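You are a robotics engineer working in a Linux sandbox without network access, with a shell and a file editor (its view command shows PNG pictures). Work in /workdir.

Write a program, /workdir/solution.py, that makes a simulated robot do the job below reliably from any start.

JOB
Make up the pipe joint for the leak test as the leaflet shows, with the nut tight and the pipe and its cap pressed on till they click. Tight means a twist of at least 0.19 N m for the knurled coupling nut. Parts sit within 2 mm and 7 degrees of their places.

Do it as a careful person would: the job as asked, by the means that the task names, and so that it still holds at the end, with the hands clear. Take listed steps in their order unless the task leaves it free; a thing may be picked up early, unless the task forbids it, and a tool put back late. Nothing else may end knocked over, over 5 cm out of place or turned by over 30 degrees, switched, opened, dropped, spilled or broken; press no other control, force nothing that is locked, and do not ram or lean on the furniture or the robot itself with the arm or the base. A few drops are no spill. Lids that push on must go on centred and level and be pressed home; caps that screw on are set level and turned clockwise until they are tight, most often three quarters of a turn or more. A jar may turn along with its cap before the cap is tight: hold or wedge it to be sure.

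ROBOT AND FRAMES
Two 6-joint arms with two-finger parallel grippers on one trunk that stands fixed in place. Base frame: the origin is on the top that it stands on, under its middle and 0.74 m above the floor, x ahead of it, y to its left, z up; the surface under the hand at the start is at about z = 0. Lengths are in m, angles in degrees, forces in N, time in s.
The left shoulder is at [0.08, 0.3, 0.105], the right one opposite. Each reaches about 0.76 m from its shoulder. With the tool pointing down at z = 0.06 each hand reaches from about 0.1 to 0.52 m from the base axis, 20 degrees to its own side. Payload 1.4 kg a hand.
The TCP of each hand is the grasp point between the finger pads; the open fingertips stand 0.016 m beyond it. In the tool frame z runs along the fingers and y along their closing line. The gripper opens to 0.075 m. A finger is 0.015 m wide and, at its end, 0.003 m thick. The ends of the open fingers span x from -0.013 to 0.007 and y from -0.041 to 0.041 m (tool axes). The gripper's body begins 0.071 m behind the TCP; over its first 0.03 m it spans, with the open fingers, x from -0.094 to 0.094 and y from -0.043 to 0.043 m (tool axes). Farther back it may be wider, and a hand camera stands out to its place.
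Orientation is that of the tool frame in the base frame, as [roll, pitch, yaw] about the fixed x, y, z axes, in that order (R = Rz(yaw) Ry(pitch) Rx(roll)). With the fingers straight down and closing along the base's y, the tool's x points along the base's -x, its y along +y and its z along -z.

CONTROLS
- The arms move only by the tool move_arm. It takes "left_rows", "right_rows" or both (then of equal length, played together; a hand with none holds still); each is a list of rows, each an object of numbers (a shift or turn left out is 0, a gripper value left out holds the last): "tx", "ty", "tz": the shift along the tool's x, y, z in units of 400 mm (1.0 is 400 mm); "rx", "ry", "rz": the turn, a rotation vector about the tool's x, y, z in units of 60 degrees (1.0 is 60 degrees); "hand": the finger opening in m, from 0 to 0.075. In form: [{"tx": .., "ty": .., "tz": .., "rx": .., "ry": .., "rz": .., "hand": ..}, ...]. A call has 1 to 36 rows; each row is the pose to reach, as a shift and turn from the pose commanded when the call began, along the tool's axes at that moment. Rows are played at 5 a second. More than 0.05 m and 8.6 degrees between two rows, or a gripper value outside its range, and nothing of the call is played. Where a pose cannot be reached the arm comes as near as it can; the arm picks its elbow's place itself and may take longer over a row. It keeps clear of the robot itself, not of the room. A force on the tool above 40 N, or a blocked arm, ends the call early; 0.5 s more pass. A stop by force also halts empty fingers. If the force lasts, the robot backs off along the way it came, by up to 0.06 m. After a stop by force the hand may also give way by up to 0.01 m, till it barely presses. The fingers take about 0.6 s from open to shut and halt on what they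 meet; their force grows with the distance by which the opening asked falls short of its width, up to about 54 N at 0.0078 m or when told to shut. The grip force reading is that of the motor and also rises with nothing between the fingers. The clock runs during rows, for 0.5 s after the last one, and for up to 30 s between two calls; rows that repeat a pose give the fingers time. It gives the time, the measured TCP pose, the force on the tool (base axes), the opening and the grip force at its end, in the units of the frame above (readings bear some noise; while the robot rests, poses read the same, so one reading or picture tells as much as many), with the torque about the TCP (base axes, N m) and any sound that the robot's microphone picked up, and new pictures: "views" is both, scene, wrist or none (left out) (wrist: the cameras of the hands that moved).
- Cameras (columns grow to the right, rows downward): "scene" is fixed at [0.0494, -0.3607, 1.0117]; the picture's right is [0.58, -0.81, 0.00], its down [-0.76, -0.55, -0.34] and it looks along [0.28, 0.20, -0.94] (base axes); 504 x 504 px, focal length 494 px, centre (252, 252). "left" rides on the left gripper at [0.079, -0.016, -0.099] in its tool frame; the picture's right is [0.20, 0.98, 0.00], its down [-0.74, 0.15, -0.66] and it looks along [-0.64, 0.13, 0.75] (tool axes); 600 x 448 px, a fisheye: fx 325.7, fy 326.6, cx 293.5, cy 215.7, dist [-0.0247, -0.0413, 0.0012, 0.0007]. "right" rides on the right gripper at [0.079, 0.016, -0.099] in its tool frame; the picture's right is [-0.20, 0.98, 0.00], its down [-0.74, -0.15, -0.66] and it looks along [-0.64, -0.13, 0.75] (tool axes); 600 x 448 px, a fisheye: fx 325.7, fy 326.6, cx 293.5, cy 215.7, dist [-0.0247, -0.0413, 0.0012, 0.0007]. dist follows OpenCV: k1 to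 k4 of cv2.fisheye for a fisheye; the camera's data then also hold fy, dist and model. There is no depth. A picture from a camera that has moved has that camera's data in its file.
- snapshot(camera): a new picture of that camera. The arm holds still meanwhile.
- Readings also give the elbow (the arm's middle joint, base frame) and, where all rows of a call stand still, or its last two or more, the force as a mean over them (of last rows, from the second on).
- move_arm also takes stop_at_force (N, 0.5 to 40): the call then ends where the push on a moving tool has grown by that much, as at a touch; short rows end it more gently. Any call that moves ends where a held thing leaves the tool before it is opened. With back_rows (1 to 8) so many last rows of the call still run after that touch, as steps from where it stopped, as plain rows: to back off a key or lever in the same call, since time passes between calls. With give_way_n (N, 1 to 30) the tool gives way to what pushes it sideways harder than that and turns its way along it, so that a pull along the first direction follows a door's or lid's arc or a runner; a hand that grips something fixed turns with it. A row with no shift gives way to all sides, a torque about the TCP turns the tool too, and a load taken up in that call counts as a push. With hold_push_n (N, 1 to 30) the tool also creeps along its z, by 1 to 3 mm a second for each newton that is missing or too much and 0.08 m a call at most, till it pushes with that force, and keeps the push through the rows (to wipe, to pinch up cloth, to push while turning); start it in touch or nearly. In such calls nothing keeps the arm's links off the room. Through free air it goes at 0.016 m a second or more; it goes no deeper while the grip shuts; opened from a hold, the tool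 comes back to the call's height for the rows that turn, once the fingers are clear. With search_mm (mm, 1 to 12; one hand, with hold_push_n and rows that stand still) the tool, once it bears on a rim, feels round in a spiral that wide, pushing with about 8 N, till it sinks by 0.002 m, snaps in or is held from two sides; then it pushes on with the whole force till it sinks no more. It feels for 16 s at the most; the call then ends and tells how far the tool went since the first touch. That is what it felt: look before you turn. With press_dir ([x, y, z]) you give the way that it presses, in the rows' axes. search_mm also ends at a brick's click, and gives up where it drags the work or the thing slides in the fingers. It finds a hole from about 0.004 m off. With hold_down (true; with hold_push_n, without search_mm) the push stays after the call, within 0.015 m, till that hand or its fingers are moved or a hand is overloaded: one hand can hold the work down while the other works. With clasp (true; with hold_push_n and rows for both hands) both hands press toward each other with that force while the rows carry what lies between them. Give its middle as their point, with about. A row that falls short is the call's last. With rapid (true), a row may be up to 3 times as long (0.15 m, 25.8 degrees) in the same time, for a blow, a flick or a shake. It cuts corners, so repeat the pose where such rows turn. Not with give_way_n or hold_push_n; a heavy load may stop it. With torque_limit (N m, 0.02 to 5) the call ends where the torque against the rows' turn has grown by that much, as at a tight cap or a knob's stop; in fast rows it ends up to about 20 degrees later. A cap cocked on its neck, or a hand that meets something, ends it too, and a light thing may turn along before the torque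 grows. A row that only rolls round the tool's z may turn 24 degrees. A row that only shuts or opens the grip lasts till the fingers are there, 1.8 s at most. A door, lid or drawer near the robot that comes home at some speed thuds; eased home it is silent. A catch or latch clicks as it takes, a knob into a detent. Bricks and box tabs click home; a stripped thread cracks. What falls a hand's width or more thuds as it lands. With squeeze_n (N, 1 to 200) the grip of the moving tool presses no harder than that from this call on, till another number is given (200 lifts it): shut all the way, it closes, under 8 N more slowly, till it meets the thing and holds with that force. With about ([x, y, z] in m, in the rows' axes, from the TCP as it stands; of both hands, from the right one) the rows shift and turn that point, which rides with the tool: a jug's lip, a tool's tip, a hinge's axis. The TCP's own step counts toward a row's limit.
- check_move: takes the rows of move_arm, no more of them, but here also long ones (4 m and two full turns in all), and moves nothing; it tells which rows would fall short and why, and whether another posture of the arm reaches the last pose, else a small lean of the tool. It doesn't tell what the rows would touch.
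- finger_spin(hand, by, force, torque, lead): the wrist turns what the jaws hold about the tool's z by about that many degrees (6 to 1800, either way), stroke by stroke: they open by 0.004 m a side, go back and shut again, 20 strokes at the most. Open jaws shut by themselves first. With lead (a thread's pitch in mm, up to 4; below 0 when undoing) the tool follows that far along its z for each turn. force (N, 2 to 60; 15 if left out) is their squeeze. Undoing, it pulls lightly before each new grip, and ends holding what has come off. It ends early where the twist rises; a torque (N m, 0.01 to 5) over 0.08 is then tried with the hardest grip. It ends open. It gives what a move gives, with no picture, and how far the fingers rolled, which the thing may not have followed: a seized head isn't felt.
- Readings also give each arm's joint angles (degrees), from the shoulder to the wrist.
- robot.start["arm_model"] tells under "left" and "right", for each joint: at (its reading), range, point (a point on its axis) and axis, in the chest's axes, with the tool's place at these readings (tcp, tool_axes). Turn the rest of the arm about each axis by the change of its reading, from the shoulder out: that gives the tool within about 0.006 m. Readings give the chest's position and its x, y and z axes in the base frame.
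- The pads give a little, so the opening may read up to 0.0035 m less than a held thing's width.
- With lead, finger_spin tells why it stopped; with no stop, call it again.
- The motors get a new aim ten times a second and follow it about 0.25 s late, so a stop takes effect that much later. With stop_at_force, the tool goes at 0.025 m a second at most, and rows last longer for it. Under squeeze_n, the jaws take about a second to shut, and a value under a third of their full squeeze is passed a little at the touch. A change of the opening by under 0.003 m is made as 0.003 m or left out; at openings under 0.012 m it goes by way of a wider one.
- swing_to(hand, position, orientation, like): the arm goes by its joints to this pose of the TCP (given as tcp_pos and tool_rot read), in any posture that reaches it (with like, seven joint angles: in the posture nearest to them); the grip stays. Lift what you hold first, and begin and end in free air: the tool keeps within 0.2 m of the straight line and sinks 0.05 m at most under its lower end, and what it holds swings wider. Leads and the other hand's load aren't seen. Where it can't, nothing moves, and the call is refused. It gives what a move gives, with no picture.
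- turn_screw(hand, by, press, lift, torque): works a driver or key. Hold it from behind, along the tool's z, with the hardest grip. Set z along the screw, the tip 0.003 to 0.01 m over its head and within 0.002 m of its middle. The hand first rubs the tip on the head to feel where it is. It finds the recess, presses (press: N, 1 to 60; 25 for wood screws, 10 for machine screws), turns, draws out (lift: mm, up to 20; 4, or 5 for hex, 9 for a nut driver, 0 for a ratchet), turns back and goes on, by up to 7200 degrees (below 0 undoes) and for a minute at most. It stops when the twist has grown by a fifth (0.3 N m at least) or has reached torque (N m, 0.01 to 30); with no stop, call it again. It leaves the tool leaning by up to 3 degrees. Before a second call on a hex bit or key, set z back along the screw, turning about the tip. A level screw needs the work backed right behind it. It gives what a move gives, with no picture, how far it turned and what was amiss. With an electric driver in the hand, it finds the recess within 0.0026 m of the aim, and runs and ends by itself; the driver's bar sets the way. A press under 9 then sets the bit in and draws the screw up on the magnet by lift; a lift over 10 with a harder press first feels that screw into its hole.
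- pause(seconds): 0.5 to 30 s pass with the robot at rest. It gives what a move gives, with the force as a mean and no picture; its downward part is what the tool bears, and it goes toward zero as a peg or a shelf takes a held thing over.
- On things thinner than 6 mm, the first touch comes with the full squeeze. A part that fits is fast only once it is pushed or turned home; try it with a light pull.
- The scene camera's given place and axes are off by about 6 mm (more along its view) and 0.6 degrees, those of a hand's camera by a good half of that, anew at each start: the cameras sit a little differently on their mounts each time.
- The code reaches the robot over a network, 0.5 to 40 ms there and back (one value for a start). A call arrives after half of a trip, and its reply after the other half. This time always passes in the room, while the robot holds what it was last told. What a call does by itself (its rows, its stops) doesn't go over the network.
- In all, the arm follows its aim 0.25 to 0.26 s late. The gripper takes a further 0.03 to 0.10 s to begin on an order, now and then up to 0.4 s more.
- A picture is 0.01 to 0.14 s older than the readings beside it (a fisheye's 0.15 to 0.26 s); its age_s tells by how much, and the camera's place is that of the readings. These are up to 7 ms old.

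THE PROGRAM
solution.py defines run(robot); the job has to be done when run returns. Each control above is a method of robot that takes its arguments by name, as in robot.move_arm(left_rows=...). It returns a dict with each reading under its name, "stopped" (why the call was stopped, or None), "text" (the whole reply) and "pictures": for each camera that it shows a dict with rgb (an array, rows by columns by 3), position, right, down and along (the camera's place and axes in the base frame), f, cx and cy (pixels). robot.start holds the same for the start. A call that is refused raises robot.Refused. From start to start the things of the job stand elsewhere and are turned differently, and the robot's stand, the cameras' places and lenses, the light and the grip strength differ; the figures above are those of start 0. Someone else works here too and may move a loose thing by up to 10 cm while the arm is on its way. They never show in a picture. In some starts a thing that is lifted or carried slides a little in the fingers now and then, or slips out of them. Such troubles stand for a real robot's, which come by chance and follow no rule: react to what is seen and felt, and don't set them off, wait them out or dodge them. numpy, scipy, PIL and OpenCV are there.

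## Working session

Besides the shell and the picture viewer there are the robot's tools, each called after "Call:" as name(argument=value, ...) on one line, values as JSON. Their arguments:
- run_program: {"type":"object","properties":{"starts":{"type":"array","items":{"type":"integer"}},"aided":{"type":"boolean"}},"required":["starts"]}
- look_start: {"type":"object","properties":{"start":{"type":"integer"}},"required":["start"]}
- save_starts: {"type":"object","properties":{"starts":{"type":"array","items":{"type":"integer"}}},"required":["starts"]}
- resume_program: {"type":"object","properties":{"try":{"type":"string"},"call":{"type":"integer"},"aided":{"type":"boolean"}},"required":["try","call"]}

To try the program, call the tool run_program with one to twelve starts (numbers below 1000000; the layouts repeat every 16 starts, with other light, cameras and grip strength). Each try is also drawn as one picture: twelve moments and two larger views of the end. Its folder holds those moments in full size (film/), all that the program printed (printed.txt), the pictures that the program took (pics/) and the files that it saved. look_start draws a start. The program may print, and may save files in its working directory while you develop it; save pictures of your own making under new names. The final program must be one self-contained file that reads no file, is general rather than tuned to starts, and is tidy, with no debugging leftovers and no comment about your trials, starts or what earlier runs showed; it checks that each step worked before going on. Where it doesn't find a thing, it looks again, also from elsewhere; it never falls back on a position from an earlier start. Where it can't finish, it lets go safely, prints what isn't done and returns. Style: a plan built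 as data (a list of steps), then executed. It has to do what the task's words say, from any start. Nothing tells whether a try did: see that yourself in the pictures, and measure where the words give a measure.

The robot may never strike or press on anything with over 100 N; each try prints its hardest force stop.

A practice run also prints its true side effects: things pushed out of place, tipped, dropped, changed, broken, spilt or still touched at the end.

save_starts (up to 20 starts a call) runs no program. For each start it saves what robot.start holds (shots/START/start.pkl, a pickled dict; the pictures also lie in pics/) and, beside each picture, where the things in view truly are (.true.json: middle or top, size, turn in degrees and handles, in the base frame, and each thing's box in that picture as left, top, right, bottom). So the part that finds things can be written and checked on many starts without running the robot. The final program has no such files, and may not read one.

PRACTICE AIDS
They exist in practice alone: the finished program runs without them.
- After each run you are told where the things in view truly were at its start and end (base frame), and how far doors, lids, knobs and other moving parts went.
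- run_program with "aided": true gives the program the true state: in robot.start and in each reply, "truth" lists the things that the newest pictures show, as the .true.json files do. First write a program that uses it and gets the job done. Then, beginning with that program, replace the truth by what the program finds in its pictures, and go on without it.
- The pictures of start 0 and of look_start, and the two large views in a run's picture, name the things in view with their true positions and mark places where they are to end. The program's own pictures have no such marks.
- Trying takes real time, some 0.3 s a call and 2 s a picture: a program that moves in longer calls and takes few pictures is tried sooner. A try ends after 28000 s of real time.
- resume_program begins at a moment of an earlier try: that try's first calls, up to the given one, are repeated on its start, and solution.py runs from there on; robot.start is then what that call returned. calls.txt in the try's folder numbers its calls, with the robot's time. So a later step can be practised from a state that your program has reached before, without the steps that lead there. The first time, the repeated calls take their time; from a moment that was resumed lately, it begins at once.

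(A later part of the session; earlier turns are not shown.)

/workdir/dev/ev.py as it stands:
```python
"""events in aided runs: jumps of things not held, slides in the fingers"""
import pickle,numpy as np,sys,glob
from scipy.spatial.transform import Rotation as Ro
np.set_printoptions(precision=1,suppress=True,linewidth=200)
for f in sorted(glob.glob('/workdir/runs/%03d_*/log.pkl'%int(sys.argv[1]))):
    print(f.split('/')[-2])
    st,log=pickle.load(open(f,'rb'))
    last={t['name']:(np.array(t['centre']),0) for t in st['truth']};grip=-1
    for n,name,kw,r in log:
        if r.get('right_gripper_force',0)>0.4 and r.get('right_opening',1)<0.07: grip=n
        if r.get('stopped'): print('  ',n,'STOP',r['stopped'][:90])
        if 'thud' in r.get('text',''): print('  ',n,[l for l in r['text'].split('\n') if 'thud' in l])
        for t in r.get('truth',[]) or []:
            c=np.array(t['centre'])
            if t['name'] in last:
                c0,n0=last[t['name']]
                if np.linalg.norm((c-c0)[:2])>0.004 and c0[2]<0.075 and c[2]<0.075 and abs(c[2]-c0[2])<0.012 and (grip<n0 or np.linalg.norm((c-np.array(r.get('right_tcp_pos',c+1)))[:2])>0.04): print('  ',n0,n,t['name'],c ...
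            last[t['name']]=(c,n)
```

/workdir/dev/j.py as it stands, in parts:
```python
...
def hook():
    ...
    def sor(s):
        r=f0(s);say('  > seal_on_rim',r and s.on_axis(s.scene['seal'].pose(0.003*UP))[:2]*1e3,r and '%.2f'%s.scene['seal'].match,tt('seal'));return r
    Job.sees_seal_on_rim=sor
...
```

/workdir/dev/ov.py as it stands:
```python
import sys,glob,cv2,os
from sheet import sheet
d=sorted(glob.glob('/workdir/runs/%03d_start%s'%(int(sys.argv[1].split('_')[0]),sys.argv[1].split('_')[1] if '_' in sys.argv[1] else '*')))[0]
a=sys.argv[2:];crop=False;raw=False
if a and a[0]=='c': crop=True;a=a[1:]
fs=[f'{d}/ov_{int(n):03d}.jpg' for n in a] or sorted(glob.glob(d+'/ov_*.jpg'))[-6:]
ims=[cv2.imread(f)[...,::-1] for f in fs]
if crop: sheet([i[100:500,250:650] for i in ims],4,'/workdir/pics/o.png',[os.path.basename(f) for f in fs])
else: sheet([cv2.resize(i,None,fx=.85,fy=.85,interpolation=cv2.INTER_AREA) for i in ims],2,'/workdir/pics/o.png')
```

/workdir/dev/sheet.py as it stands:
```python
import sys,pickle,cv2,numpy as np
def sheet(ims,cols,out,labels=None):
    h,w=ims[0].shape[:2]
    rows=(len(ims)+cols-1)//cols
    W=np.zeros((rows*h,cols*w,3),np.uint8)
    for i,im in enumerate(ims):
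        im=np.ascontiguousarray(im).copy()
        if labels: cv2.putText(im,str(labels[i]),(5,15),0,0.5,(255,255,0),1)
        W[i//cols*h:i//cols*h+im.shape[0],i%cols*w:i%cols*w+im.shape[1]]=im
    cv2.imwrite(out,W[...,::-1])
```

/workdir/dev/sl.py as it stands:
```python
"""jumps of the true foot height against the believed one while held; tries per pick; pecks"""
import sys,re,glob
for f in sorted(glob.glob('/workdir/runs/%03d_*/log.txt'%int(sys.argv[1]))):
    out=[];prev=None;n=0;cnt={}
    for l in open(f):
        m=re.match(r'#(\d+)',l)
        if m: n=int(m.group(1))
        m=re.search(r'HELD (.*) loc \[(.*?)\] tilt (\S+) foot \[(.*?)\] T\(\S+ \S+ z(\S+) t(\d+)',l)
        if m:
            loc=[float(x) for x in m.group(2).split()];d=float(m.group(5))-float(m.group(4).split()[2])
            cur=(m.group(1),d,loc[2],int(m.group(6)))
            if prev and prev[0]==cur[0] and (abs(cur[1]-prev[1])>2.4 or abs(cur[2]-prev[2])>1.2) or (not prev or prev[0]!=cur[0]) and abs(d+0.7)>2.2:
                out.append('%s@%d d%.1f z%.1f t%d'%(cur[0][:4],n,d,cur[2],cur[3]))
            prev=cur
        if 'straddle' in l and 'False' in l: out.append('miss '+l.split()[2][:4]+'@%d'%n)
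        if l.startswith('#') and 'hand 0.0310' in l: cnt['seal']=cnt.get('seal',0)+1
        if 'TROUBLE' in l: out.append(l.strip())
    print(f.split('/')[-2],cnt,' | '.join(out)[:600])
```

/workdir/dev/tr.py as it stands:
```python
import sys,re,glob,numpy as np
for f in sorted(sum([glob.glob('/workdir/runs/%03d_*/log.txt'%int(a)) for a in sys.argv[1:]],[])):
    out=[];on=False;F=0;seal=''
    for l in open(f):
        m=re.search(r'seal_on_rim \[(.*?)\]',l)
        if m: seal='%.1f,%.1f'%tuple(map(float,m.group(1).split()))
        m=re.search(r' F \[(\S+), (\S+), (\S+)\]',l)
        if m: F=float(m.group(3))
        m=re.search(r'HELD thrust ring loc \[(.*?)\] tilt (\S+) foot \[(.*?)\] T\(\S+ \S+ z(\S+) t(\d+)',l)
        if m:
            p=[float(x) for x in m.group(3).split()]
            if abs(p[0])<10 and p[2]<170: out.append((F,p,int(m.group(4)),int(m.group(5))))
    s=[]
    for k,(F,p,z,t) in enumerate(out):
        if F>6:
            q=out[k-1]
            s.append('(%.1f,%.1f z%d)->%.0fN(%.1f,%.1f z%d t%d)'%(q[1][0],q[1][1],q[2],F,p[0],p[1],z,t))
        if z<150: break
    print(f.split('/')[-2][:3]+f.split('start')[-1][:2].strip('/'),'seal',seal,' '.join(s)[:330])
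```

Call:
run_program(starts=[41,48,49,50,51,52,53,54,55,56,57,58], aided=true)

```text
start 41: the program ran to its end; ended at 352 s after 233 calls; force stops 0; side effects: none; picture: runs/050_start41/film.png
truly, at the start (base frame, m): fitting stand middle [0.38, -0.2, 0.043], turned -90.0 degrees; rubber seal middle [0.35, 0.04, 0.023], turned -90.0 degrees; thrust ring middle [0.35, 0.12, 0.022], turned -90.0 degrees; grip ring middle [0.44, 0.04, 0.023], turned -90.0 degrees; pipe liner middle [0.44, 0.12, 0.022], turned -90.0 degrees; marked pipe middle [0.444, -0.514, 0.068], turned -88.0 degrees; knurled coupling nut middle [0.433, -0.436, 0.029], turned 16.0 degrees; push-on cap middle [0.388, -0.532, 0.031], turned 94.0 degrees; coupling board middle [0.393, -0.476, 0.014], turned -88.0 degrees; ring board middle [0.395, 0.08, 0.012], turned -90.0 degrees
truly, at the end (base frame, m): fitting stand middle [0.38, -0.2, 0.043], turned -90.0 degrees; rubber seal middle [0.367, -0.2, 0.074], turned -119.0 degrees; thrust ring middle [0.367, -0.2, 0.082], turned -127.0 degrees; grip ring middle [0.44, 0.04, 0.023], turned -90.0 degrees; pipe liner middle [0.44, 0.12, 0.022], turned -90.0 degrees; marked pipe middle [0.367, -0.2, 0.1], turned -37.0 degrees; knurled coupling nut middle [0.433, -0.436, 0.029], turned 16.0 degrees; push-on cap middle [0.388, -0.533, 0.031], turned 94.0 degrees; ring board middle [0.395, 0.08, 0.012], turned -90.0 degrees; pipe joint leaflet middle [0.621, -0.234, 0.133], turned -93.0 degrees; coupling board middle [0.393, -0.476, 0.014], turned -88.0 degrees
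Trouble with the step 'push the seal home with the thrust ring': the seal and the thrust ring did not go home.

start 48: the program ran to its end; ended at 355 s after 236 calls; force stops 0; side effects: none; picture: runs/050_start48/film.png
truly, at the start (base frame, m): fitting stand middle [0.38, -0.2, 0.043], turned -90.0 degrees; rubber seal middle [0.35, 0.04, 0.023], turned -90.0 degrees; thrust ring middle [0.382, 0.107, 0.014], turned 161.0 degrees; grip ring middle [0.44, 0.04, 0.023], turned -90.0 degrees; pipe liner middle [0.44, 0.12, 0.022], turned -90.0 degrees; marked pipe middle [0.434, -0.521, 0.068], turned -91.0 degrees; knurled coupling nut middle [0.346, -0.444, 0.029], turned -91.0 degrees; push-on cap middle [0.436, -0.44, 0.031], turned -91.0 degrees; coupling board middle [0.385, -0.48, 0.014], turned -91.0 degrees; pipe joint leaflet middle [0.62, -0.204, 0.133], turned -92.0 degrees; ring board middle [0.395, 0.08, 0.012], turned -90.0 degrees
truly, at the end (base frame, m): fitting stand middle [0.38, -0.2, 0.043], turned -90.0 degrees; rubber seal middle [0.367, -0.2, 0.073], turned -123.0 degrees; thrust ring middle [0.367, -0.2, 0.081], turned 154.0 degrees; grip ring middle [0.44, 0.04, 0.023], turned -90.0 degrees; pipe liner middle [0.44, 0.12, 0.022], turned -90.0 degrees; marked pipe middle [0.367, -0.2, 0.1], turned -42.0 degrees; knurled coupling nut middle [0.346, -0.444, 0.029], turned -91.0 degrees; push-on cap middle [0.436, -0.44, 0.031], turned -91.0 degrees; ring board middle [0.395, 0.08, 0.012], turned -90.0 degrees; pipe joint leaflet middle [0.62, -0.204, 0.133], turned -92.0 degrees; coupling board middle [0.385, -0.48, 0.014], turned -91.0 degrees

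start 49: the program ran to its end; ended at 312 s after 208 calls; force stops 0; side effects: none; picture: runs/050_start49/film.png
truly, at the start (base frame, m): fitting stand middle [0.38, -0.2, 0.043], turned -90.0 degrees; rubber seal middle [0.35, 0.04, 0.023], turned -90.0 degrees; thrust ring middle [0.35, 0.12, 0.022], turned -90.0 degrees; grip ring middle [0.44, 0.04, 0.023], turned -90.0 degrees; pipe liner middle [0.407, 0.112, 0.022], turned -146.0 degrees; marked pipe middle [0.424, -0.535, 0.068], turned -95.0 degrees; knurled coupling nut middle [0.342, -0.452, 0.029], turned -95.0 degrees; push-on cap middle [0.345, -0.526, 0.031], turned 75.0 degrees; coupling board middle [0.378, -0.491, 0.014], turned -95.0 degrees; ring board middle [0.395, 0.08, 0.012], turned -90.0 degrees; yellow hoop middle [0.238, -0.52, -0.202], turned -90.0 degrees; blue hoop middle [0.238, -0.44, -0.202], turned -90.0 degrees; sample board middle [0.28, -0.48, -0.216], turned -90.0 degrees; sample box left front ear middle [0.391, 0.157, -0.218], turned to -0.0 degrees (shut 90.0, open 0.0); sample box inner wall middle [0.28, 0.209, -0.218], turned to 0.0 degrees (shut 90.0, open 0.0); sample box wall top middle [0.28, 0.182, -0.218], turned to -0.0 degrees (shut 90.0, open 0.0)
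truly, at the end (base frame, m): fitting stand middle [0.38, -0.2, 0.043], turned -90.0 degrees; rubber seal middle [0.367, -0.2, 0.073], turned -125.0 degrees; thrust ring middle [0.368, -0.2, 0.081], turned -129.0 degrees; grip ring middle [0.44, 0.04, 0.023], turned -90.0 degrees; pipe liner middle [0.407, 0.112, 0.022], turned -146.0 degrees; marked pipe middle [0.367, -0.2, 0.1], turned -42.0 degrees; knurled coupling nut middle [0.342, -0.452, 0.029], turned -95.0 degrees; pipe joint leaflet middle [0.614, -0.18, 0.133], turned -89.0 degrees; ring board middle [0.395, 0.08, 0.012], turned -90.0 degrees; coupling board middle [0.379, -0.491, 0.014], turned -95.0 degrees; sample box lid flap middle [0.28, -0.203, -0.218], turned to 0.0 degrees (shut 90.0, open 0.0); sample box lid middle [0.28, -0.12, -0.218], turned to -0.0 degrees (shut 90.0, open 0.0); sample box left front ear middle [0.391, 0.157, -0.218], turned to -0.0 degrees (shut 90.0, open 0.0); sample box inner wall middle [0.28, 0.209, -0.218], turned to 0.0 degrees (shut 90.0, open 0.0); sample box wall top middle [0.28, 0.182, -0.218], turned to -0.0 degrees (shut 90.0, open 0.0); sample box back wall middle [0.28, -0.032, -0.218], turned to -0.0 degrees (shut 90.0, open 0.0)
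truly, parts that move: sample box left front ear turns from 90 (shut) to 0 (open) degrees: -0 at the start, -0 to -0 on the way, -0 at the end; sample box inner wall turns from 90 (shut) to 0 (open) degrees: 0 at the start, 0 to 0 on the way, 0 at the end; sample box wall top turns from 90 (shut) to 0 (open) degrees: -0 at the start, -0 to -0 on the way, -0 at the end; sample box front wall turns from 90 (shut) to 0 (open) degrees: -0 at the start, -0 to -0 on the way, -0 at the end; sample box lid flap turns from 90 (shut) to 0 (open) degrees: 0 at the start, 0 to 0 on the way, 0 at the end; sample box lid turns from 90 (shut) to 0 (open) degrees: -0 at the start, -0 to -0 on the way, -0 at the end; sample box back wall turns from 90 (shut) to 0 (open) degrees: -0 at the start, -0 to -0 on the way, -0 at the end; sample box right back ear turns from 90 (shut) to 0 (open) degrees: 0 at the start, 0 to 0 on the way, 0 at the end

start 50: the program ran to its end; ended at 307 s after 217 calls; force stops 0; side effects: none; picture: runs/050_start50/film.png
truly, at the start (base frame, m): fitting stand middle [0.38, -0.2, 0.043], turned -90.0 degrees; rubber seal middle [0.35, 0.04, 0.023], turned -90.0 degrees; thrust ring middle [0.35, 0.12, 0.022], turned -90.0 degrees; grip ring middle [0.44, 0.04, 0.023], turned -90.0 degrees; pipe liner middle [0.402, 0.117, 0.022], turned -114.0 degrees; marked pipe middle [0.449, -0.509, 0.068], turned -89.0 degrees; knurled coupling nut middle [0.358, -0.436, 0.029], turned -89.0 degrees; push-on cap middle [0.37, -0.517, 0.031], turned 31.0 degrees; coupling board middle [0.399, -0.47, 0.014], turned -89.0 degrees; ring board middle [0.395, 0.08, 0.012], turned -90.0 degrees
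truly, at the end (base frame, m): fitting stand middle [0.38, -0.2, 0.043], turned -90.0 degrees; rubber seal middle [0.368, -0.2, 0.073], turned -123.0 degrees; thrust ring middle [0.367, -0.2, 0.081], turned -124.0 degrees; grip ring middle [0.44, 0.04, 0.023], turned -90.0 degrees; pipe liner middle [0.402, 0.117, 0.022], turned -114.0 degrees; marked pipe middle [0.367, -0.2, 0.1], turned -42.0 degrees; knurled coupling nut middle [0.358, -0.436, 0.029], turned -89.0 degrees; push-on cap middle [0.369, -0.516, 0.031], turned 31.0 degrees; ring board middle [0.395, 0.08, 0.012], turned -90.0 degrees; pipe joint leaflet middle [0.626, -0.212, 0.133], turned -91.0 degrees; coupling board middle [0.399, -0.47, 0.014], turned -89.0 degrees

start 51: the program ran to its end; ended at 270 s after 188 calls; force stops 0; side effects: none; picture: runs/050_start51/film.png
truly, at the start (base frame, m): fitting stand middle [0.28, -0.2, 0.043], turned -90.0 degrees; rubber seal middle [0.25, 0.04, 0.023], turned -90.0 degrees; thrust ring middle [0.25, 0.12, 0.022], turned -90.0 degrees; grip ring middle [0.34, 0.04, 0.023], turned -90.0 degrees; pipe liner middle [0.302, 0.126, 0.022], turned -116.0 degrees; marked pipe middle [0.337, -0.523, 0.068], turned -100.0 degrees; knurled coupling nut middle [0.281, -0.529, 0.029], turned -103.0 degrees; push-on cap middle [0.352, -0.444, 0.031], turned -100.0 degrees; coupling board middle [0.295, -0.474, 0.014], turned -100.0 degrees; ring board middle [0.295, 0.08, 0.012], turned -90.0 degrees
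truly, at the end (base frame, m): fitting stand middle [0.28, -0.2, 0.043], turned -90.0 degrees; thrust ring middle [0.267, -0.2, 0.082], turned -130.0 degrees; grip ring middle [0.34, 0.04, 0.023], turned -90.0 degrees; pipe liner middle [0.302, 0.126, 0.022], turned -116.0 degrees; marked pipe middle [0.267, -0.2, 0.1], turned -34.0 degrees; knurled coupling nut middle [0.281, -0.529, 0.029], turned -103.0 degrees; push-on cap middle [0.351, -0.444, 0.031], turned -100.0 degrees; pipe joint leaflet middle [0.529, -0.193, 0.133], turned -88.0 degrees; ring board middle [0.295, 0.08, 0.012], turned -90.0 degrees; coupling board middle [0.295, -0.474, 0.014], turned -100.0 degrees

start 52: the program ran to its end; ended at 277 s after 188 calls; force stops 0; side effects: none; picture: runs/050_start52/film.png
truly, at the start (base frame, m): fitting stand middle [0.38, -0.2, 0.043], turned -90.0 degrees; rubber seal middle [0.35, 0.04, 0.023], turned -90.0 degrees; thrust ring middle [0.35, 0.12, 0.022], turned -90.0 degrees; grip ring middle [0.44, 0.04, 0.023], turned -90.0 degrees; pipe liner middle [0.399, 0.136, 0.022], turned 95.0 degrees; marked pipe middle [0.443, -0.52, 0.068], turned -96.0 degrees; knurled coupling nut middle [0.342, -0.499, 0.029], turned -146.0 degrees; push-on cap middle [0.44, -0.47, 0.031], turned -95.0 degrees; coupling board middle [0.397, -0.475, 0.014], turned -96.0 degrees; ring board middle [0.395, 0.08, 0.012], turned -90.0 degrees
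truly, at the end (base frame, m): fitting stand middle [0.38, -0.2, 0.043], turned -90.0 degrees; rubber seal middle [0.367, -0.2, 0.073], turned -122.0 degrees; thrust ring middle [0.367, -0.2, 0.082], turned -127.0 degrees; grip ring middle [0.44, 0.04, 0.023], turned -90.0 degrees; pipe liner middle [0.399, 0.136, 0.022], turned 95.0 degrees; marked pipe middle [0.367, -0.2, 0.1], turned -49.0 degrees; knurled coupling nut middle [0.342, -0.499, 0.029], turned -146.0 degrees; push-on cap middle [0.44, -0.47, 0.031], turned -95.0 degrees; ring board middle [0.395, 0.08, 0.012], turned -90.0 degrees; pipe joint leaflet middle [0.621, -0.15, 0.133], turned -87.0 degrees; coupling board middle [0.397, -0.475, 0.014], turned -96.0 degrees

start 53: the program ran to its end; ended at 297 s after 211 calls; force stops 0; side effects: none; picture: runs/050_start53/film.png
truly, at the start (base frame, m): fitting stand middle [0.38, -0.2, 0.043], turned -90.0 degrees; rubber seal middle [0.35, 0.04, 0.023], turned -90.0 degrees; thrust ring middle [0.35, 0.12, 0.022], turned -90.0 degrees; grip ring middle [0.44, 0.04, 0.023], turned -90.0 degrees; pipe liner middle [0.41, 0.091, 0.022], turned -107.0 degrees; marked pipe middle [0.438, -0.526, 0.068], turned -87.0 degrees; knurled coupling nut middle [0.339, -0.529, 0.029], turned 148.0 degrees; push-on cap middle [0.396, -0.445, 0.031], turned -157.0 degrees; coupling board middle [0.385, -0.489, 0.014], turned -87.0 degrees; ring board middle [0.395, 0.08, 0.012], turned -90.0 degrees
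truly, at the end (base frame, m): fitting stand middle [0.38, -0.2, 0.043], turned -90.0 degrees; rubber seal middle [0.367, -0.2, 0.073], turned -122.0 degrees; thrust ring middle [0.367, -0.2, 0.082], turned -128.0 degrees; grip ring middle [0.44, 0.04, 0.023], turned -90.0 degrees; pipe liner middle [0.41, 0.091, 0.022], turned -107.0 degrees; marked pipe middle [0.367, -0.2, 0.1], turned -37.0 degrees; knurled coupling nut middle [0.339, -0.529, 0.029], turned 148.0 degrees; push-on cap middle [0.396, -0.445, 0.031], turned -157.0 degrees; ring board middle [0.395, 0.08, 0.012], turned -90.0 degrees; pipe joint leaflet middle [0.627, -0.241, 0.133], turned -91.0 degrees; coupling board middle [0.385, -0.489, 0.014], turned -87.0 degrees

start 54: the program ran to its end; ended at 284 s after 206 calls; force stops 0; side effects: none; picture: runs/050_start54/film.png
truly, at the start (base frame, m): fitting stand middle [0.33, -0.2, 0.043], turned -90.0 degrees; rubber seal middle [0.3, 0.04, 0.023], turned -90.0 degrees; thrust ring middle [0.3, 0.12, 0.022], turned -90.0 degrees; grip ring middle [0.39, 0.04, 0.023], turned -90.0 degrees; pipe liner middle [0.375, 0.107, 0.022], turned -166.0 degrees; marked pipe middle [0.397, -0.519, 0.068], turned -95.0 degrees; knurled coupling nut middle [0.319, -0.487, 0.029], turned -45.0 degrees; push-on cap middle [0.404, -0.439, 0.031], turned -95.0 degrees; coupling board middle [0.35, -0.475, 0.014], turned -95.0 degrees; pipe joint leaflet middle [0.584, -0.161, 0.133], turned -89.0 degrees; ring board middle [0.345, 0.08, 0.012], turned -90.0 degrees
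truly, at the end (base frame, m): fitting stand middle [0.33, -0.2, 0.043], turned -90.0 degrees; rubber seal middle [0.317, -0.2, 0.073], turned -123.0 degrees; thrust ring middle [0.317, -0.199, 0.081], turned -129.0 degrees; grip ring middle [0.39, 0.04, 0.023], turned -90.0 degrees; pipe liner middle [0.375, 0.107, 0.022], turned -166.0 degrees; marked pipe middle [0.317, -0.2, 0.1], turned -43.0 degrees; knurled coupling nut middle [0.319, -0.487, 0.029], turned -45.0 degrees; push-on cap middle [0.403, -0.439, 0.031], turned -95.0 degrees; ring board middle [0.345, 0.08, 0.012], turned -90.0 degrees; pipe joint leaflet middle [0.584, -0.161, 0.133], turned -89.0 degrees; coupling board middle [0.35, -0.475, 0.014], turned -95.0 degrees

start 55: the program ran to its end; ended at 285 s after 200 calls; force stops 0; side effects: none; picture: runs/050_start55/film.png
truly, at the start (base frame, m): fitting stand middle [0.33, -0.2, 0.043], turned -90.0 degrees; rubber seal middle [0.3, 0.04, 0.023], turned -90.0 degrees; thrust ring middle [0.3, 0.12, 0.022], turned -90.0 degrees; grip ring middle [0.39, 0.04, 0.023], turned -90.0 degrees; pipe liner middle [0.364, 0.087, 0.022], turned -6.0 degrees; marked pipe middle [0.405, -0.516, 0.068], turned -86.0 degrees; knurled coupling nut middle [0.315, -0.521, 0.029], turned -86.0 degrees; push-on cap middle [0.399, -0.436, 0.031], turned -86.0 degrees; coupling board middle [0.352, -0.48, 0.014], turned -86.0 degrees; ring board middle [0.345, 0.08, 0.012], turned -90.0 degrees
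truly, at the end (base frame, m): fitting stand middle [0.33, -0.2, 0.043], turned -90.0 degrees; rubber seal middle [0.318, -0.2, 0.073], turned -123.0 degrees; thrust ring middle [0.318, -0.2, 0.081], turned -129.0 degrees; grip ring middle [0.39, 0.04, 0.023], turned -90.0 degrees; pipe liner middle [0.364, 0.087, 0.022], turned -6.0 degrees; marked pipe middle [0.317, -0.2, 0.1], turned -33.0 degrees; knurled coupling nut middle [0.315, -0.521, 0.029], turned -86.0 degrees; push-on cap middle [0.399, -0.436, 0.031], turned -86.0 degrees; pipe joint leaflet middle [0.567, -0.164, 0.133], turned -89.0 degrees; ring board middle [0.345, 0.08, 0.012], turned -90.0 degrees; coupling board middle [0.352, -0.48, 0.014], turned -86.0 degrees

start 56: the program ran to its end; ended at 301 s after 212 calls; force stops 0; side effects: none; picture: runs/050_start56/film.png
truly, at the start (base frame, m): fitting stand middle [0.33, -0.2, 0.043], turned -90.0 degrees; rubber seal middle [0.3, 0.04, 0.023], turned -90.0 degrees; thrust ring middle [0.3, 0.12, 0.022], turned -90.0 degrees; grip ring middle [0.39, 0.04, 0.023], turned -90.0 degrees; pipe liner middle [0.39, 0.12, 0.022], turned -90.0 degrees; marked pipe middle [0.361, -0.534, 0.068], turned -101.0 degrees; knurled coupling nut middle [0.286, -0.444, 0.029], turned -100.0 degrees; push-on cap middle [0.289, -0.514, 0.031], turned -42.0 degrees; coupling board middle [0.319, -0.485, 0.014], turned -101.0 degrees; ring board middle [0.345, 0.08, 0.012], turned -90.0 degrees; sample box left front ear middle [0.341, 0.157, -0.218], turned to -0.0 degrees (shut 90.0, open 0.0); sample box inner wall middle [0.23, 0.209, -0.218], turned to 0.0 degrees (shut 90.0, open 0.0); sample box wall top middle [0.23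, 0.182, -0.218], turned to -0.0 degrees (shut 90.0, open 0.0); sample box front wall middle [0.23, 0.155, -0.218], turned to -0.0 degrees (shut 90.0, open 0.0); sample box left side middle [0.341, 0.062, -0.218], turned to 0.0 degrees (shut 90.0, open 0.0); orange t-shirt middle [0.53, 0.042, -0.209], its own corners (two of the hem, then the upper outer ends) [[0.575, -0.115, -0.211], [0.484, -0.115, -0.21], [0.43, -0.013, -0.21], [0.631, -0.013, -0.21]], the middle of its top edge [0.53, -0.141, -0.218], 29% lying open
truly, at the end (base frame, m): fitting stand middle [0.33, -0.2, 0.043], turned -90.0 degrees; rubber seal middle [0.318, -0.2, 0.073], turned -124.0 degrees; thrust ring middle [0.318, -0.2, 0.081], turned -130.0 degrees; grip ring middle [0.39, 0.04, 0.023], turned -90.0 degrees; pipe liner middle [0.39, 0.12, 0.022], turned -90.0 degrees; marked pipe middle [0.317, -0.2, 0.1], turned -40.0 degrees; knurled coupling nut middle [0.286, -0.444, 0.029], turned -100.0 degrees; push-on cap middle [0.289, -0.513, 0.031], turned -42.0 degrees; pipe joint leaflet middle [0.569, -0.164, 0.133], turned -91.0 degrees; ring board middle [0.345, 0.08, 0.012], turned -90.0 degrees; coupling board middle [0.319, -0.485, 0.014], turned -100.0 degrees; sample box left front ear middle [0.341, 0.157, -0.218], turned to -0.0 degrees (shut 90.0, open 0.0); sample box inner wall middle [0.23, 0.209, -0.218], turned to 0.0 degrees (shut 90.0, open 0.0); sample box wall top middle [0.23, 0.182, -0.218], turned to -0.0 degrees (shut 90.0, open 0.0); sample box front wall middle [0.23, 0.155, -0.218], turned to -0.0 degrees (shut 90.0, open 0.0); sample box left side middle [0.341, 0.062, -0.218], turned to 0.0 degrees (shut 90.0, open 0.0)
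truly, parts that move: sample box left front ear turns from 90 (shut) to 0 (open) degrees: -0 at the start, -0 to -0 on the way, -0 at the end; sample box inner wall turns from 90 (shut) to 0 (open) degrees: 0 at the start, 0 to 0 on the way, 0 at the end; sample box wall top turns from 90 (shut) to 0 (open) degrees: -0 at the start, -0 to -0 on the way, -0 at the end; sample box front wall turns from 90 (shut) to 0 (open) degrees: -0 at the start, -0 to -0 on the way, -0 at the end; sample box left side turns from 90 (shut) to 0 (open) degrees: 0 at the start, 0 to 0 on the way, 0 at the end; sample box right side turns from 90 (shut) to 0 (open) degrees: 0 at the start, 0 to 0 on the way, 0 at the end; sample box right front ear turns from 90 (shut) to 0 (open) degrees: -0 at the start, -0 to -0 on the way, -0 at the end

start 57: the program ran to its end; ended at 404 s after 272 calls; force stops 0; side effects: none; picture: runs/050_start57/film.png
truly, at the start (base frame, m): fitting stand middle [0.38, -0.2, 0.043], turned -90.0 degrees; rubber seal middle [0.35, 0.04, 0.023], turned -90.0 degrees; thrust ring middle [0.35, 0.12, 0.022], turned -90.0 degrees; grip ring middle [0.44, 0.04, 0.023], turned -90.0 degrees; pipe liner middle [0.44, 0.12, 0.022], turned -90.0 degrees; marked pipe middle [0.444, -0.514, 0.068], turned -88.0 degrees; knurled coupling nut middle [0.433, -0.436, 0.029], turned 16.0 degrees; push-on cap middle [0.388, -0.532, 0.031], turned 94.0 degrees; coupling board middle [0.393, -0.476, 0.014], turned -88.0 degrees; ring board middle [0.395, 0.08, 0.012], turned -90.0 degrees
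truly, at the end (base frame, m): fitting stand middle [0.38, -0.2, 0.043], turned -90.0 degrees; rubber seal middle [0.367, -0.2, 0.074], turned -87.0 degrees; thrust ring middle [0.367, -0.2, 0.083], turned -128.0 degrees; grip ring middle [0.44, 0.04, 0.023], turned -90.0 degrees; pipe liner middle [0.44, 0.12, 0.022], turned -90.0 degrees; marked pipe middle [0.367, -0.2, 0.1], turned -38.0 degrees; knurled coupling nut middle [0.433, -0.435, 0.029], turned 16.0 degrees; push-on cap middle [0.388, -0.532, 0.031], turned 94.0 degrees; ring board middle [0.395, 0.08, 0.012], turned -90.0 degrees; pipe joint leaflet middle [0.621, -0.234, 0.133], turned -93.0 degrees; coupling board middle [0.393, -0.476, 0.014], turned -88.0 degrees

start 58: the program ran to its end; ended at 321 s after 226 calls; force stops 0; side effects: none; picture: runs/050_start58/film.png
truly, at the start (base frame, m): fitting stand middle [0.38, -0.2, 0.043], turned -90.0 degrees; rubber seal middle [0.35, 0.04, 0.023], turned -90.0 degrees; thrust ring middle [0.387, 0.127, 0.014], turned -35.0 degrees; grip ring middle [0.44, 0.04, 0.023], turned -90.0 degrees; pipe liner middle [0.44, 0.12, 0.022], turned -90.0 degrees; marked pipe middle [0.445, -0.52, 0.068], turned -90.0 degrees; knurled coupling nut middle [0.338, -0.498, 0.029], turned -12.0 degrees; push-on cap middle [0.445, -0.44, 0.031], turned -90.0 degrees; coupling board middle [0.395, -0.48, 0.014], turned -90.0 degrees; ring board middle [0.395, 0.08, 0.012], turned -90.0 degrees
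truly, at the end (base frame, m): fitting stand middle [0.38, -0.2, 0.043], turned -90.0 degrees; rubber seal middle [0.367, -0.2, 0.074], turned -124.0 degrees; thrust ring middle [0.367, -0.2, 0.082], turned -41.0 degrees; grip ring middle [0.44, 0.04, 0.023], turned -90.0 degrees; pipe liner middle [0.44, 0.12, 0.022], turned -90.0 degrees; marked pipe middle [0.367, -0.2, 0.1], turned -39.0 degrees; knurled coupling nut middle [0.338, -0.498, 0.029], turned -12.0 degrees; push-on cap middle [0.445, -0.44, 0.031], turned -90.0 degrees; ring board middle [0.395, 0.08, 0.012], turned -90.0 degrees; pipe joint leaflet middle [0.628, -0.161, 0.133], turned -90.0 degrees; coupling board middle [0.395, -0.48, 0.014], turned -90.0 degrees
```

```bash
cd /workdir/dev; python ev.py 50 | grep -B1 "^  "; python sl.py 50 | cut -c1-200; python tr.py 50 | cut -c1-260; grep -h "seal_on_rim" ../runs/050_*/log.txt | sed 's/  > seal_on_rim//' | tr '\n' ';' | sed 's/ y-[0-9]*//g; s/  */ /g'; echo; for s in 41 57; do grep -n "=====\|TROUBLE" ../runs/050_start$s/log.txt | tail -3; done
```

```text
050_start48
   109 110 thrust ring [382. 107.  14.] [399.  49.  14.] tilt 0
050_start41 {'seal': 1} seal@100 d-3.8 z4.4 t4 | TROUBLE the seal and the thrust ring did not go home
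050_start48 {'seal': 1} miss thru@112
050_start49 {'seal': 1} 
050_start50 {'seal': 1} thru@174 d1.0 z13.5 t4
050_start51 {'seal': 1} 
050_start52 {'seal': 1} 
050_start53 {'seal': 1} 
050_start54 {'seal': 1} 
050_start55 {'seal': 1} 
050_start56 {'seal': 1} 
050_start57 {'seal': 2} seal@106 d-16.1 z5.7 t0 | seal@137 d-1.5 z5.3 t1
050_start58 {'seal': 1} seal@111 d-4.3 z4.4 t5 | miss thru@136
05041 seal 0.3,-1.0 (0.3,-1.2 z165)->16N(-1.7,0.5 z154 t1) (0.4,-0.3 z157)->9N(-1.7,0.5 z143 t1)
05048 seal -1.1,-0.8 (-0.7,0.0 z164)->20N(-3.1,1.4 z163 t1) (-0.1,-0.7 z164)->21N(-6.0,0.6 z155 t8) (-0.4,0.2 z155)->13N(-0.7,0.2 z147 t10)
05049 seal -1.7,0.1 (-1.1,-0.0 z166)->20N(-5.0,-0.3 z160 t1) (-0.8,0.4 z165)->22N(-8.8,0.4 z160 t1) (0.4,-0.0 z159)->8N(-0.3,0.1 z144 t1)
05050 seal -1.7,-0.1 (-1.6,-0.5 z164)->16N(-3.8,-0.3 z156 t7) (-0.4,-0.1 z155)->6N(0.3,0.2 z143 t4)
05051 seal -2.4,-0.5 (-2.1,-0.1 z164)->18N(-2.0,0.2 z158 t1) (-0.6,0.2 z157)->12N(-1.0,0.3 z147 t1)
05052 seal -0.8,0.1 (-0.1,0.3 z165)->19N(-3.0,-0.5 z159 t2) (1.0,0.5 z158)->8N(-0.2,0.4 z143 t2)
05053 seal -0.6,-1.4 (-0.2,-1.1 z164)->11N(-2.4,0.9 z141 t3)
05054 seal -0.2,-1.7 (0.3,-1.1 z164)->9N(-1.1,1.0 z141 t2)
05055 seal -1.1,-1.0 (-0.2,-0.6 z165)->19N(-2.7,-0.1 z158 t3) (-0.9,0.5 z157)->13N(-0.6,0.2 z152 t4) (-0.6,0.2 z152)->14N(-1.5,0.4 z144 t5)
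05056 seal 0.2,-0.7 (0.7,-0.1 z165)->17N(-1.5,0.3 z158 t1) (0.3,0.3 z157)->9N(-0.7,0.8 z144 t1)
05057 seal 1.5,-0.8 (0.9,-0.5 z165)->19N(-2.0,0.6 z163 t1) (0.8,-1.3 z164)->23N(-5.9,0.1 z158 t4) (-0.4,0.8 z158)->14N(-0.5,0.7 z151 t6) (-0.5,0.7 z151)->15N(-0.2,0.8 z148 t7)
05058 seal 0.2,-2.2 (0.7,-2.0 z165)->9N(-3.0,0.6 z138 t1)
 [ 0.3 -1.02] 0.87 T(368 -201 z157 t5); [-1.11 -0.75] 0.82 T(368 -201 z155 t6); [-1.69 0.07] 0.91 T(367 -200 z156 t3); [-1.72 -0.06] 0.95 T(367 -200 z156 t3); [-2.37 -0.53] 0.82 T(267 -201 z156 t3); [-0.75 0.14] 0.87 T(367 -200 z157 t2); [-0.6 -1.36] 0.86 T(368 -201 z155 t7); [-0.22 -1.72] 0.76 T(318 -202 z158 t3); [-1.12 -0.99] 0.88 T(318 -201 z155 t8); [ 0.22 -0.65] 0.88 T(318 -200 z156 t4); [ 1.54 -0.79] 0.83 T(369 -200 z158 t3); [ 0.25 -2.17] 0.86 T(369 -202 z157 t5);
179:===== 3 push the seal home with the thrust ring lag [-0.21 -0.69 -0.69 -0.21  0.05 -0.04]
319:TROUBLE the seal and the thrust ring did not go home
321:===== 3 push the seal home with the thrust ring lag [-0.    0.54 -0.99 -0.19  0.05 -0.01]
25:===== 1 press the pipe into the socket till it clicks lag [0. 0. 0. 0. 0. 0.]
124:===== 2 lay the seal on the pipe lag [-0.22  0.02 -0.48 -0.04  0.13  0.04]
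251:===== 3 push the seal home with the thrust ring lag [ 1.46  0.36  0.12 -0.13 -0.21  0.06]
```

```bash
cd /workdir/dev; f(){ python l2.py $1 $2 $3 | cut -c1-220 | sed 's/thrust ring loc//; s/seal loc//; s/tilt/t/; s/sta\..*TIPS/TIPS/; s/ o32.9\/58//; s/ y-[0-9]*//g; s/thr\.[0-9\/]*//'; }; f 50_49 143 185;  f 50_41 92 108; f 50_41 165 232 | grep -v "^#[0-9]* 9 "; python ov.py 50_49 c 152 155 164 167
```

```text
#143 29 z183.8 F-0,0,-0 o32.8/54 @145 | pip.93/76   [-.8 -.1 12.9] t .5 foot [ -4.0 .4 16.5] T(363 -201 z160 t1)
#146 10 z188.9 F-0,-0,-1 o32.8/54 @148 | pip.85/79   [-.8 -.1 12.9] t .6 foot [ -.4 -.5 165.2] T(366 -201 z165 t0)
#149 9 z189.8 F0,0,0 o32.8/54 @151 | pip.89/83   [-.8 -.1 12.9] t .4 foot [ -.5 -.2 166.2] T(366 -201 z166 t0)
#152 9 z188.9 F0,0,0 o32.8/54 @154 | pip.89/80   [-.8 -.1 12.9] t .5 foot [ -.7 .3 165.0] T(366 -200 z165 t0)
#155 35 z174.8 F1,-0,21 o32.8/54 @157 | pip.97/71   [-.8 -.1 12.9] t 1.5 foot [ -8.8 .4 16.5] T(358 -203 z160 t1)
#158 31 z182.9 F-1,-0,2 o32.8/54 @160 | pip.97/73   [-.8 -.1 12.9] t .7 foot [ -5.8 .4 159.8] T(361 -202 z160 t0)
#161 11 z184.4 F-1,0,-0 o32.8/53 @163 | pip.84/83   [-.8 -.1 12.9] t .2 foot [ .0 -.1 161.0] T(366 -201 z161 t1)
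#164 14 z183.0 F-1,-0,3 o32.8/54 @166 | pip.88/90   [-.8 -.1 12.9] t 1.6 foot [ .3 -.0 159.6] T(367 -200 z159 t2)
#167 36 z165.5 F1,0,8 o32.8/54
#168 2 z165.6 F1,1,8 o32.8/54 @170 | pip.89/106   [-.8 -.1 12.9] t .9 foot [ -.3 .0 144.2] T(367 -200 z144 t1)
  > thread -> None
#171 14 z147.0 F-1,0,8 o32.8/54 @173 | pip.87/95   [-.8 -.1 12.9] t .5 foot [ .0 .0 124.8] T(367 -200 z125 t1)
#174 13 z133.0 F1,-1,9 o32.8/54 @176 | pip.82/86   [-.8 -.1 12.9] t .7 foot [ -.2 .1 11.2] T(367 -200 z110 t1)
#177 14 z118.3 F-1,-0,8 o32.8/54 @179 | pip.76/40   [-.8 -.1 12.9] t .5 foot [ 1.2 .0 96.5] T(367 -200 z96 t1)
#180 12 z109.2 F-1,-1,8 o32.6/54 @182 | pip.90/32   [-.8 -.1 12.9] t 1.6 foot [-2.2 .3 85.6] T(367 -200 z86 t1)
#183 19 z110.2 F-0,0,2 o32.8/54 @185 | pip.80/32   [-.8 -.1 12.9] t .6 foot [ .9 .4 86.7] T(368 -200 z87 t0)
  > slide 0.08700000000000001 10 18 -> 0.08561659705600481
#92 17 z186.8 F1,1,1 o33.1/1 @94 | pip.90/106 sea.69/117  [-.5 .8 4.4] t 1.4 foot [ 1.5 1.8 175.5] T(368 -198 z174 t1)
#95 14 z171.9 F0,-0,-0 o33.1/0 @97 | pip.86/99 sea.69/117  [-.5 .8 4.4] t .1 foot [ -.7 -.9 161.1] T(367 -201 z160 t1)
#98 9 z171.4 F1,-0,0 o33.1/1 @100 | pip.85/97 sea.69/117  [-.5 .8 4.4] t .2 foot [ -.1 -.8 16.8] T(368 -201 z157 t4)
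#101 9 z171.7 F-2,-0,-3 o33.4/0 @103 | pip.88/103 sea.69/117  [-.5 .8 4.4] t .4 foot [ -.2 -.6 161.4] T(368 -201 z157 t5)
#104 9 z171.8 F-1,-1,-0 o33.1/1 @106 | pip.91/106 sea.69/117  [-.5 .8 4.4] t .1 foot [ -.2 -.6 161.6] T(368 -201 z157 t5)
#107 4 h46.0 z171.8 F0,-0,0 o46.2/0
#108 5 z203.0 F2,1,0 o46.2/0
    look pipe:0.80/77 thrust:0.61/130 HELD  [ 0.98 -0.04 14.34] t 1.8 foot [ -1.02   0.4  109.74] T(366 -200 z108 t3)
#167 13 z128.5 F-2,-0,21 @169 | pip.82/80   [ .9 -.0 14.3] t 1.8 foot [ -.6 .5 108.5] T(366 -200 z108 t3)
#170 14 z124.4 F-2,-1,24 @172 | pip.75/72   [ .9 -.0 14.3] t 1.7 foot [ -.5 .4 107.6] T(366 -200 z107 t3)
#173 30 z129.1 F-0,-2,1 @175 | pip.83/77   [ .9 -.0 14.3] t .3 foot [ -.6 .7 104.5 ] T(366 -199 z104 t1)
  > slide 0.08700000000000001 10 18 -> 0.1076900584279378
#176 4 h45.7 z129.1 F-1,-1,-0 o45.8/0
#177 16 z147.7 F-0,1,0 o45.8/0 @179 | TIPS [ .5 1.2 125.4]sealT(367 -200 z99 t1) thruT(366 -199 z104 t1)
#186 4 h27.5 z146.6 F-0,-0,-1 o27.8/0
#187 21 z136.5 F-1,-0,10 o27.8/0 @189 | TIPS [ -3.8 .6 116. ]sealT(367 -200 z97 t4) thruT(366 -200 z102 t4)
#190 13 z135.6 F-2,-1,17 o27.8/0 @192 | TIPS [ -3.8 .5 116. ]sealT(367 -200 z97 t4) thruT(366 -200 z102 t4)
#193 12 z134.6 F-1,-1,21 o27.8/0 @195 | TIPS [ -3.7 .2 115.6]sealT(367 -200 z97 t4) thruT(366 -200 z101 t4)
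#196 12 z129.5 F-3,-0,23 o27.8/0 @199 | TIPS [ -3.6 .4 114.6]sealT(367 -200 z96 t5) thruT(366 -200 z101 t5)
#200 13 z126.9 F-2,-1,28 o27.8/0 @202 | TIPS [ -3.6 .2 114.1]sealT(367 -200 z95 t6) thruT(366 -200 z100 t6)
#203 13 z125.3 F-2,-1,32 o27.8/0 @205 | TIPS [ -3.4 .4 113.1]sealT(367 -200 z94 t6) thruT(366 -200 z99 t6)
#206 35 z133.7 F-1,-1,4 o27.8/1 @208 | TIPS [ -3.4 .3 112.3]sealT(367 -200 z93 t7) thruT(367 -200 z98 t7)
  > slide 0.087 8 26 -> 0.11314700373196017
#209 7 z138.1 F0,0,-1 o27.8/0
#210 4 h50.0 z138.4 F-0,0,-0 o49.9/0
  > tamp thrust ring -> None
TROUBLE the seal and the thrust ring did not go home
#211 4 h75.0 z138.4 F-0,-0,-0 o74.7/0
===== 3 push the seal home with the thrust ring lag [-0.    0.54 -0.99 -0.19  0.05 -0.01]
#212 6 z149.6 F2,0,1 o74.7/0
#213 12 z139.7 F0,-0,0 o74.7/0 @215 | TIPS [ -.5 .1 117.4]sealT(367 -200 z93 t7) thruT(367 -200 z98 t7)
#216 4 h27.5 z139.7 F-0,1,-0 o27.4/0
#217 21 z130.7 F-1,-1,12 o27.4/0 @219 | TIPS [ -1.9 .1 11.2]sealT(367 -200 z90 t8) thruT(367 -200 z95 t8)
#220 15 z116.9 F1,0,14 o27.4/0 @222 | TIPS [-2.0 -.1 97.1]sealT(367 -200 z77 t8) thruT(367 -200 z82 t8)
#223 13 z108.2 F0,1,15 o27.4/0 @225 | TIPS [-2.6 -.0 88. ]sealT(367 -200 z69 t7) thruT(367 -200 z74 t7)
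#229 23 z110.8 F-1,-0,1 o27.4/1 @231 | TIPS [-1.8 -.0 89.1]sealT(367 -200 z69 t5) thruT(367 -200 z74 t5)
  > slide 0.087 8 26 -> 0.08773597261742479
#232 4 z112.2 F1,0,-1 o27.4/0[ WARN:0@0.008] global loadsave.cpp:275 findDecoder imread_('/workdir/runs/050_start49/ov_152.jpg'): can't open/read file: check file path/integrity
Traceback (most recent call last):
  File "/workdir/dev/ov.py", line 7, in <module>
    ims=[cv2.imread(f)[...,::-1] for f in fs]
         ~~~~~~~~~~~~~^^^^^^^^^^
TypeError: 'NoneType' object is not subscriptable
```

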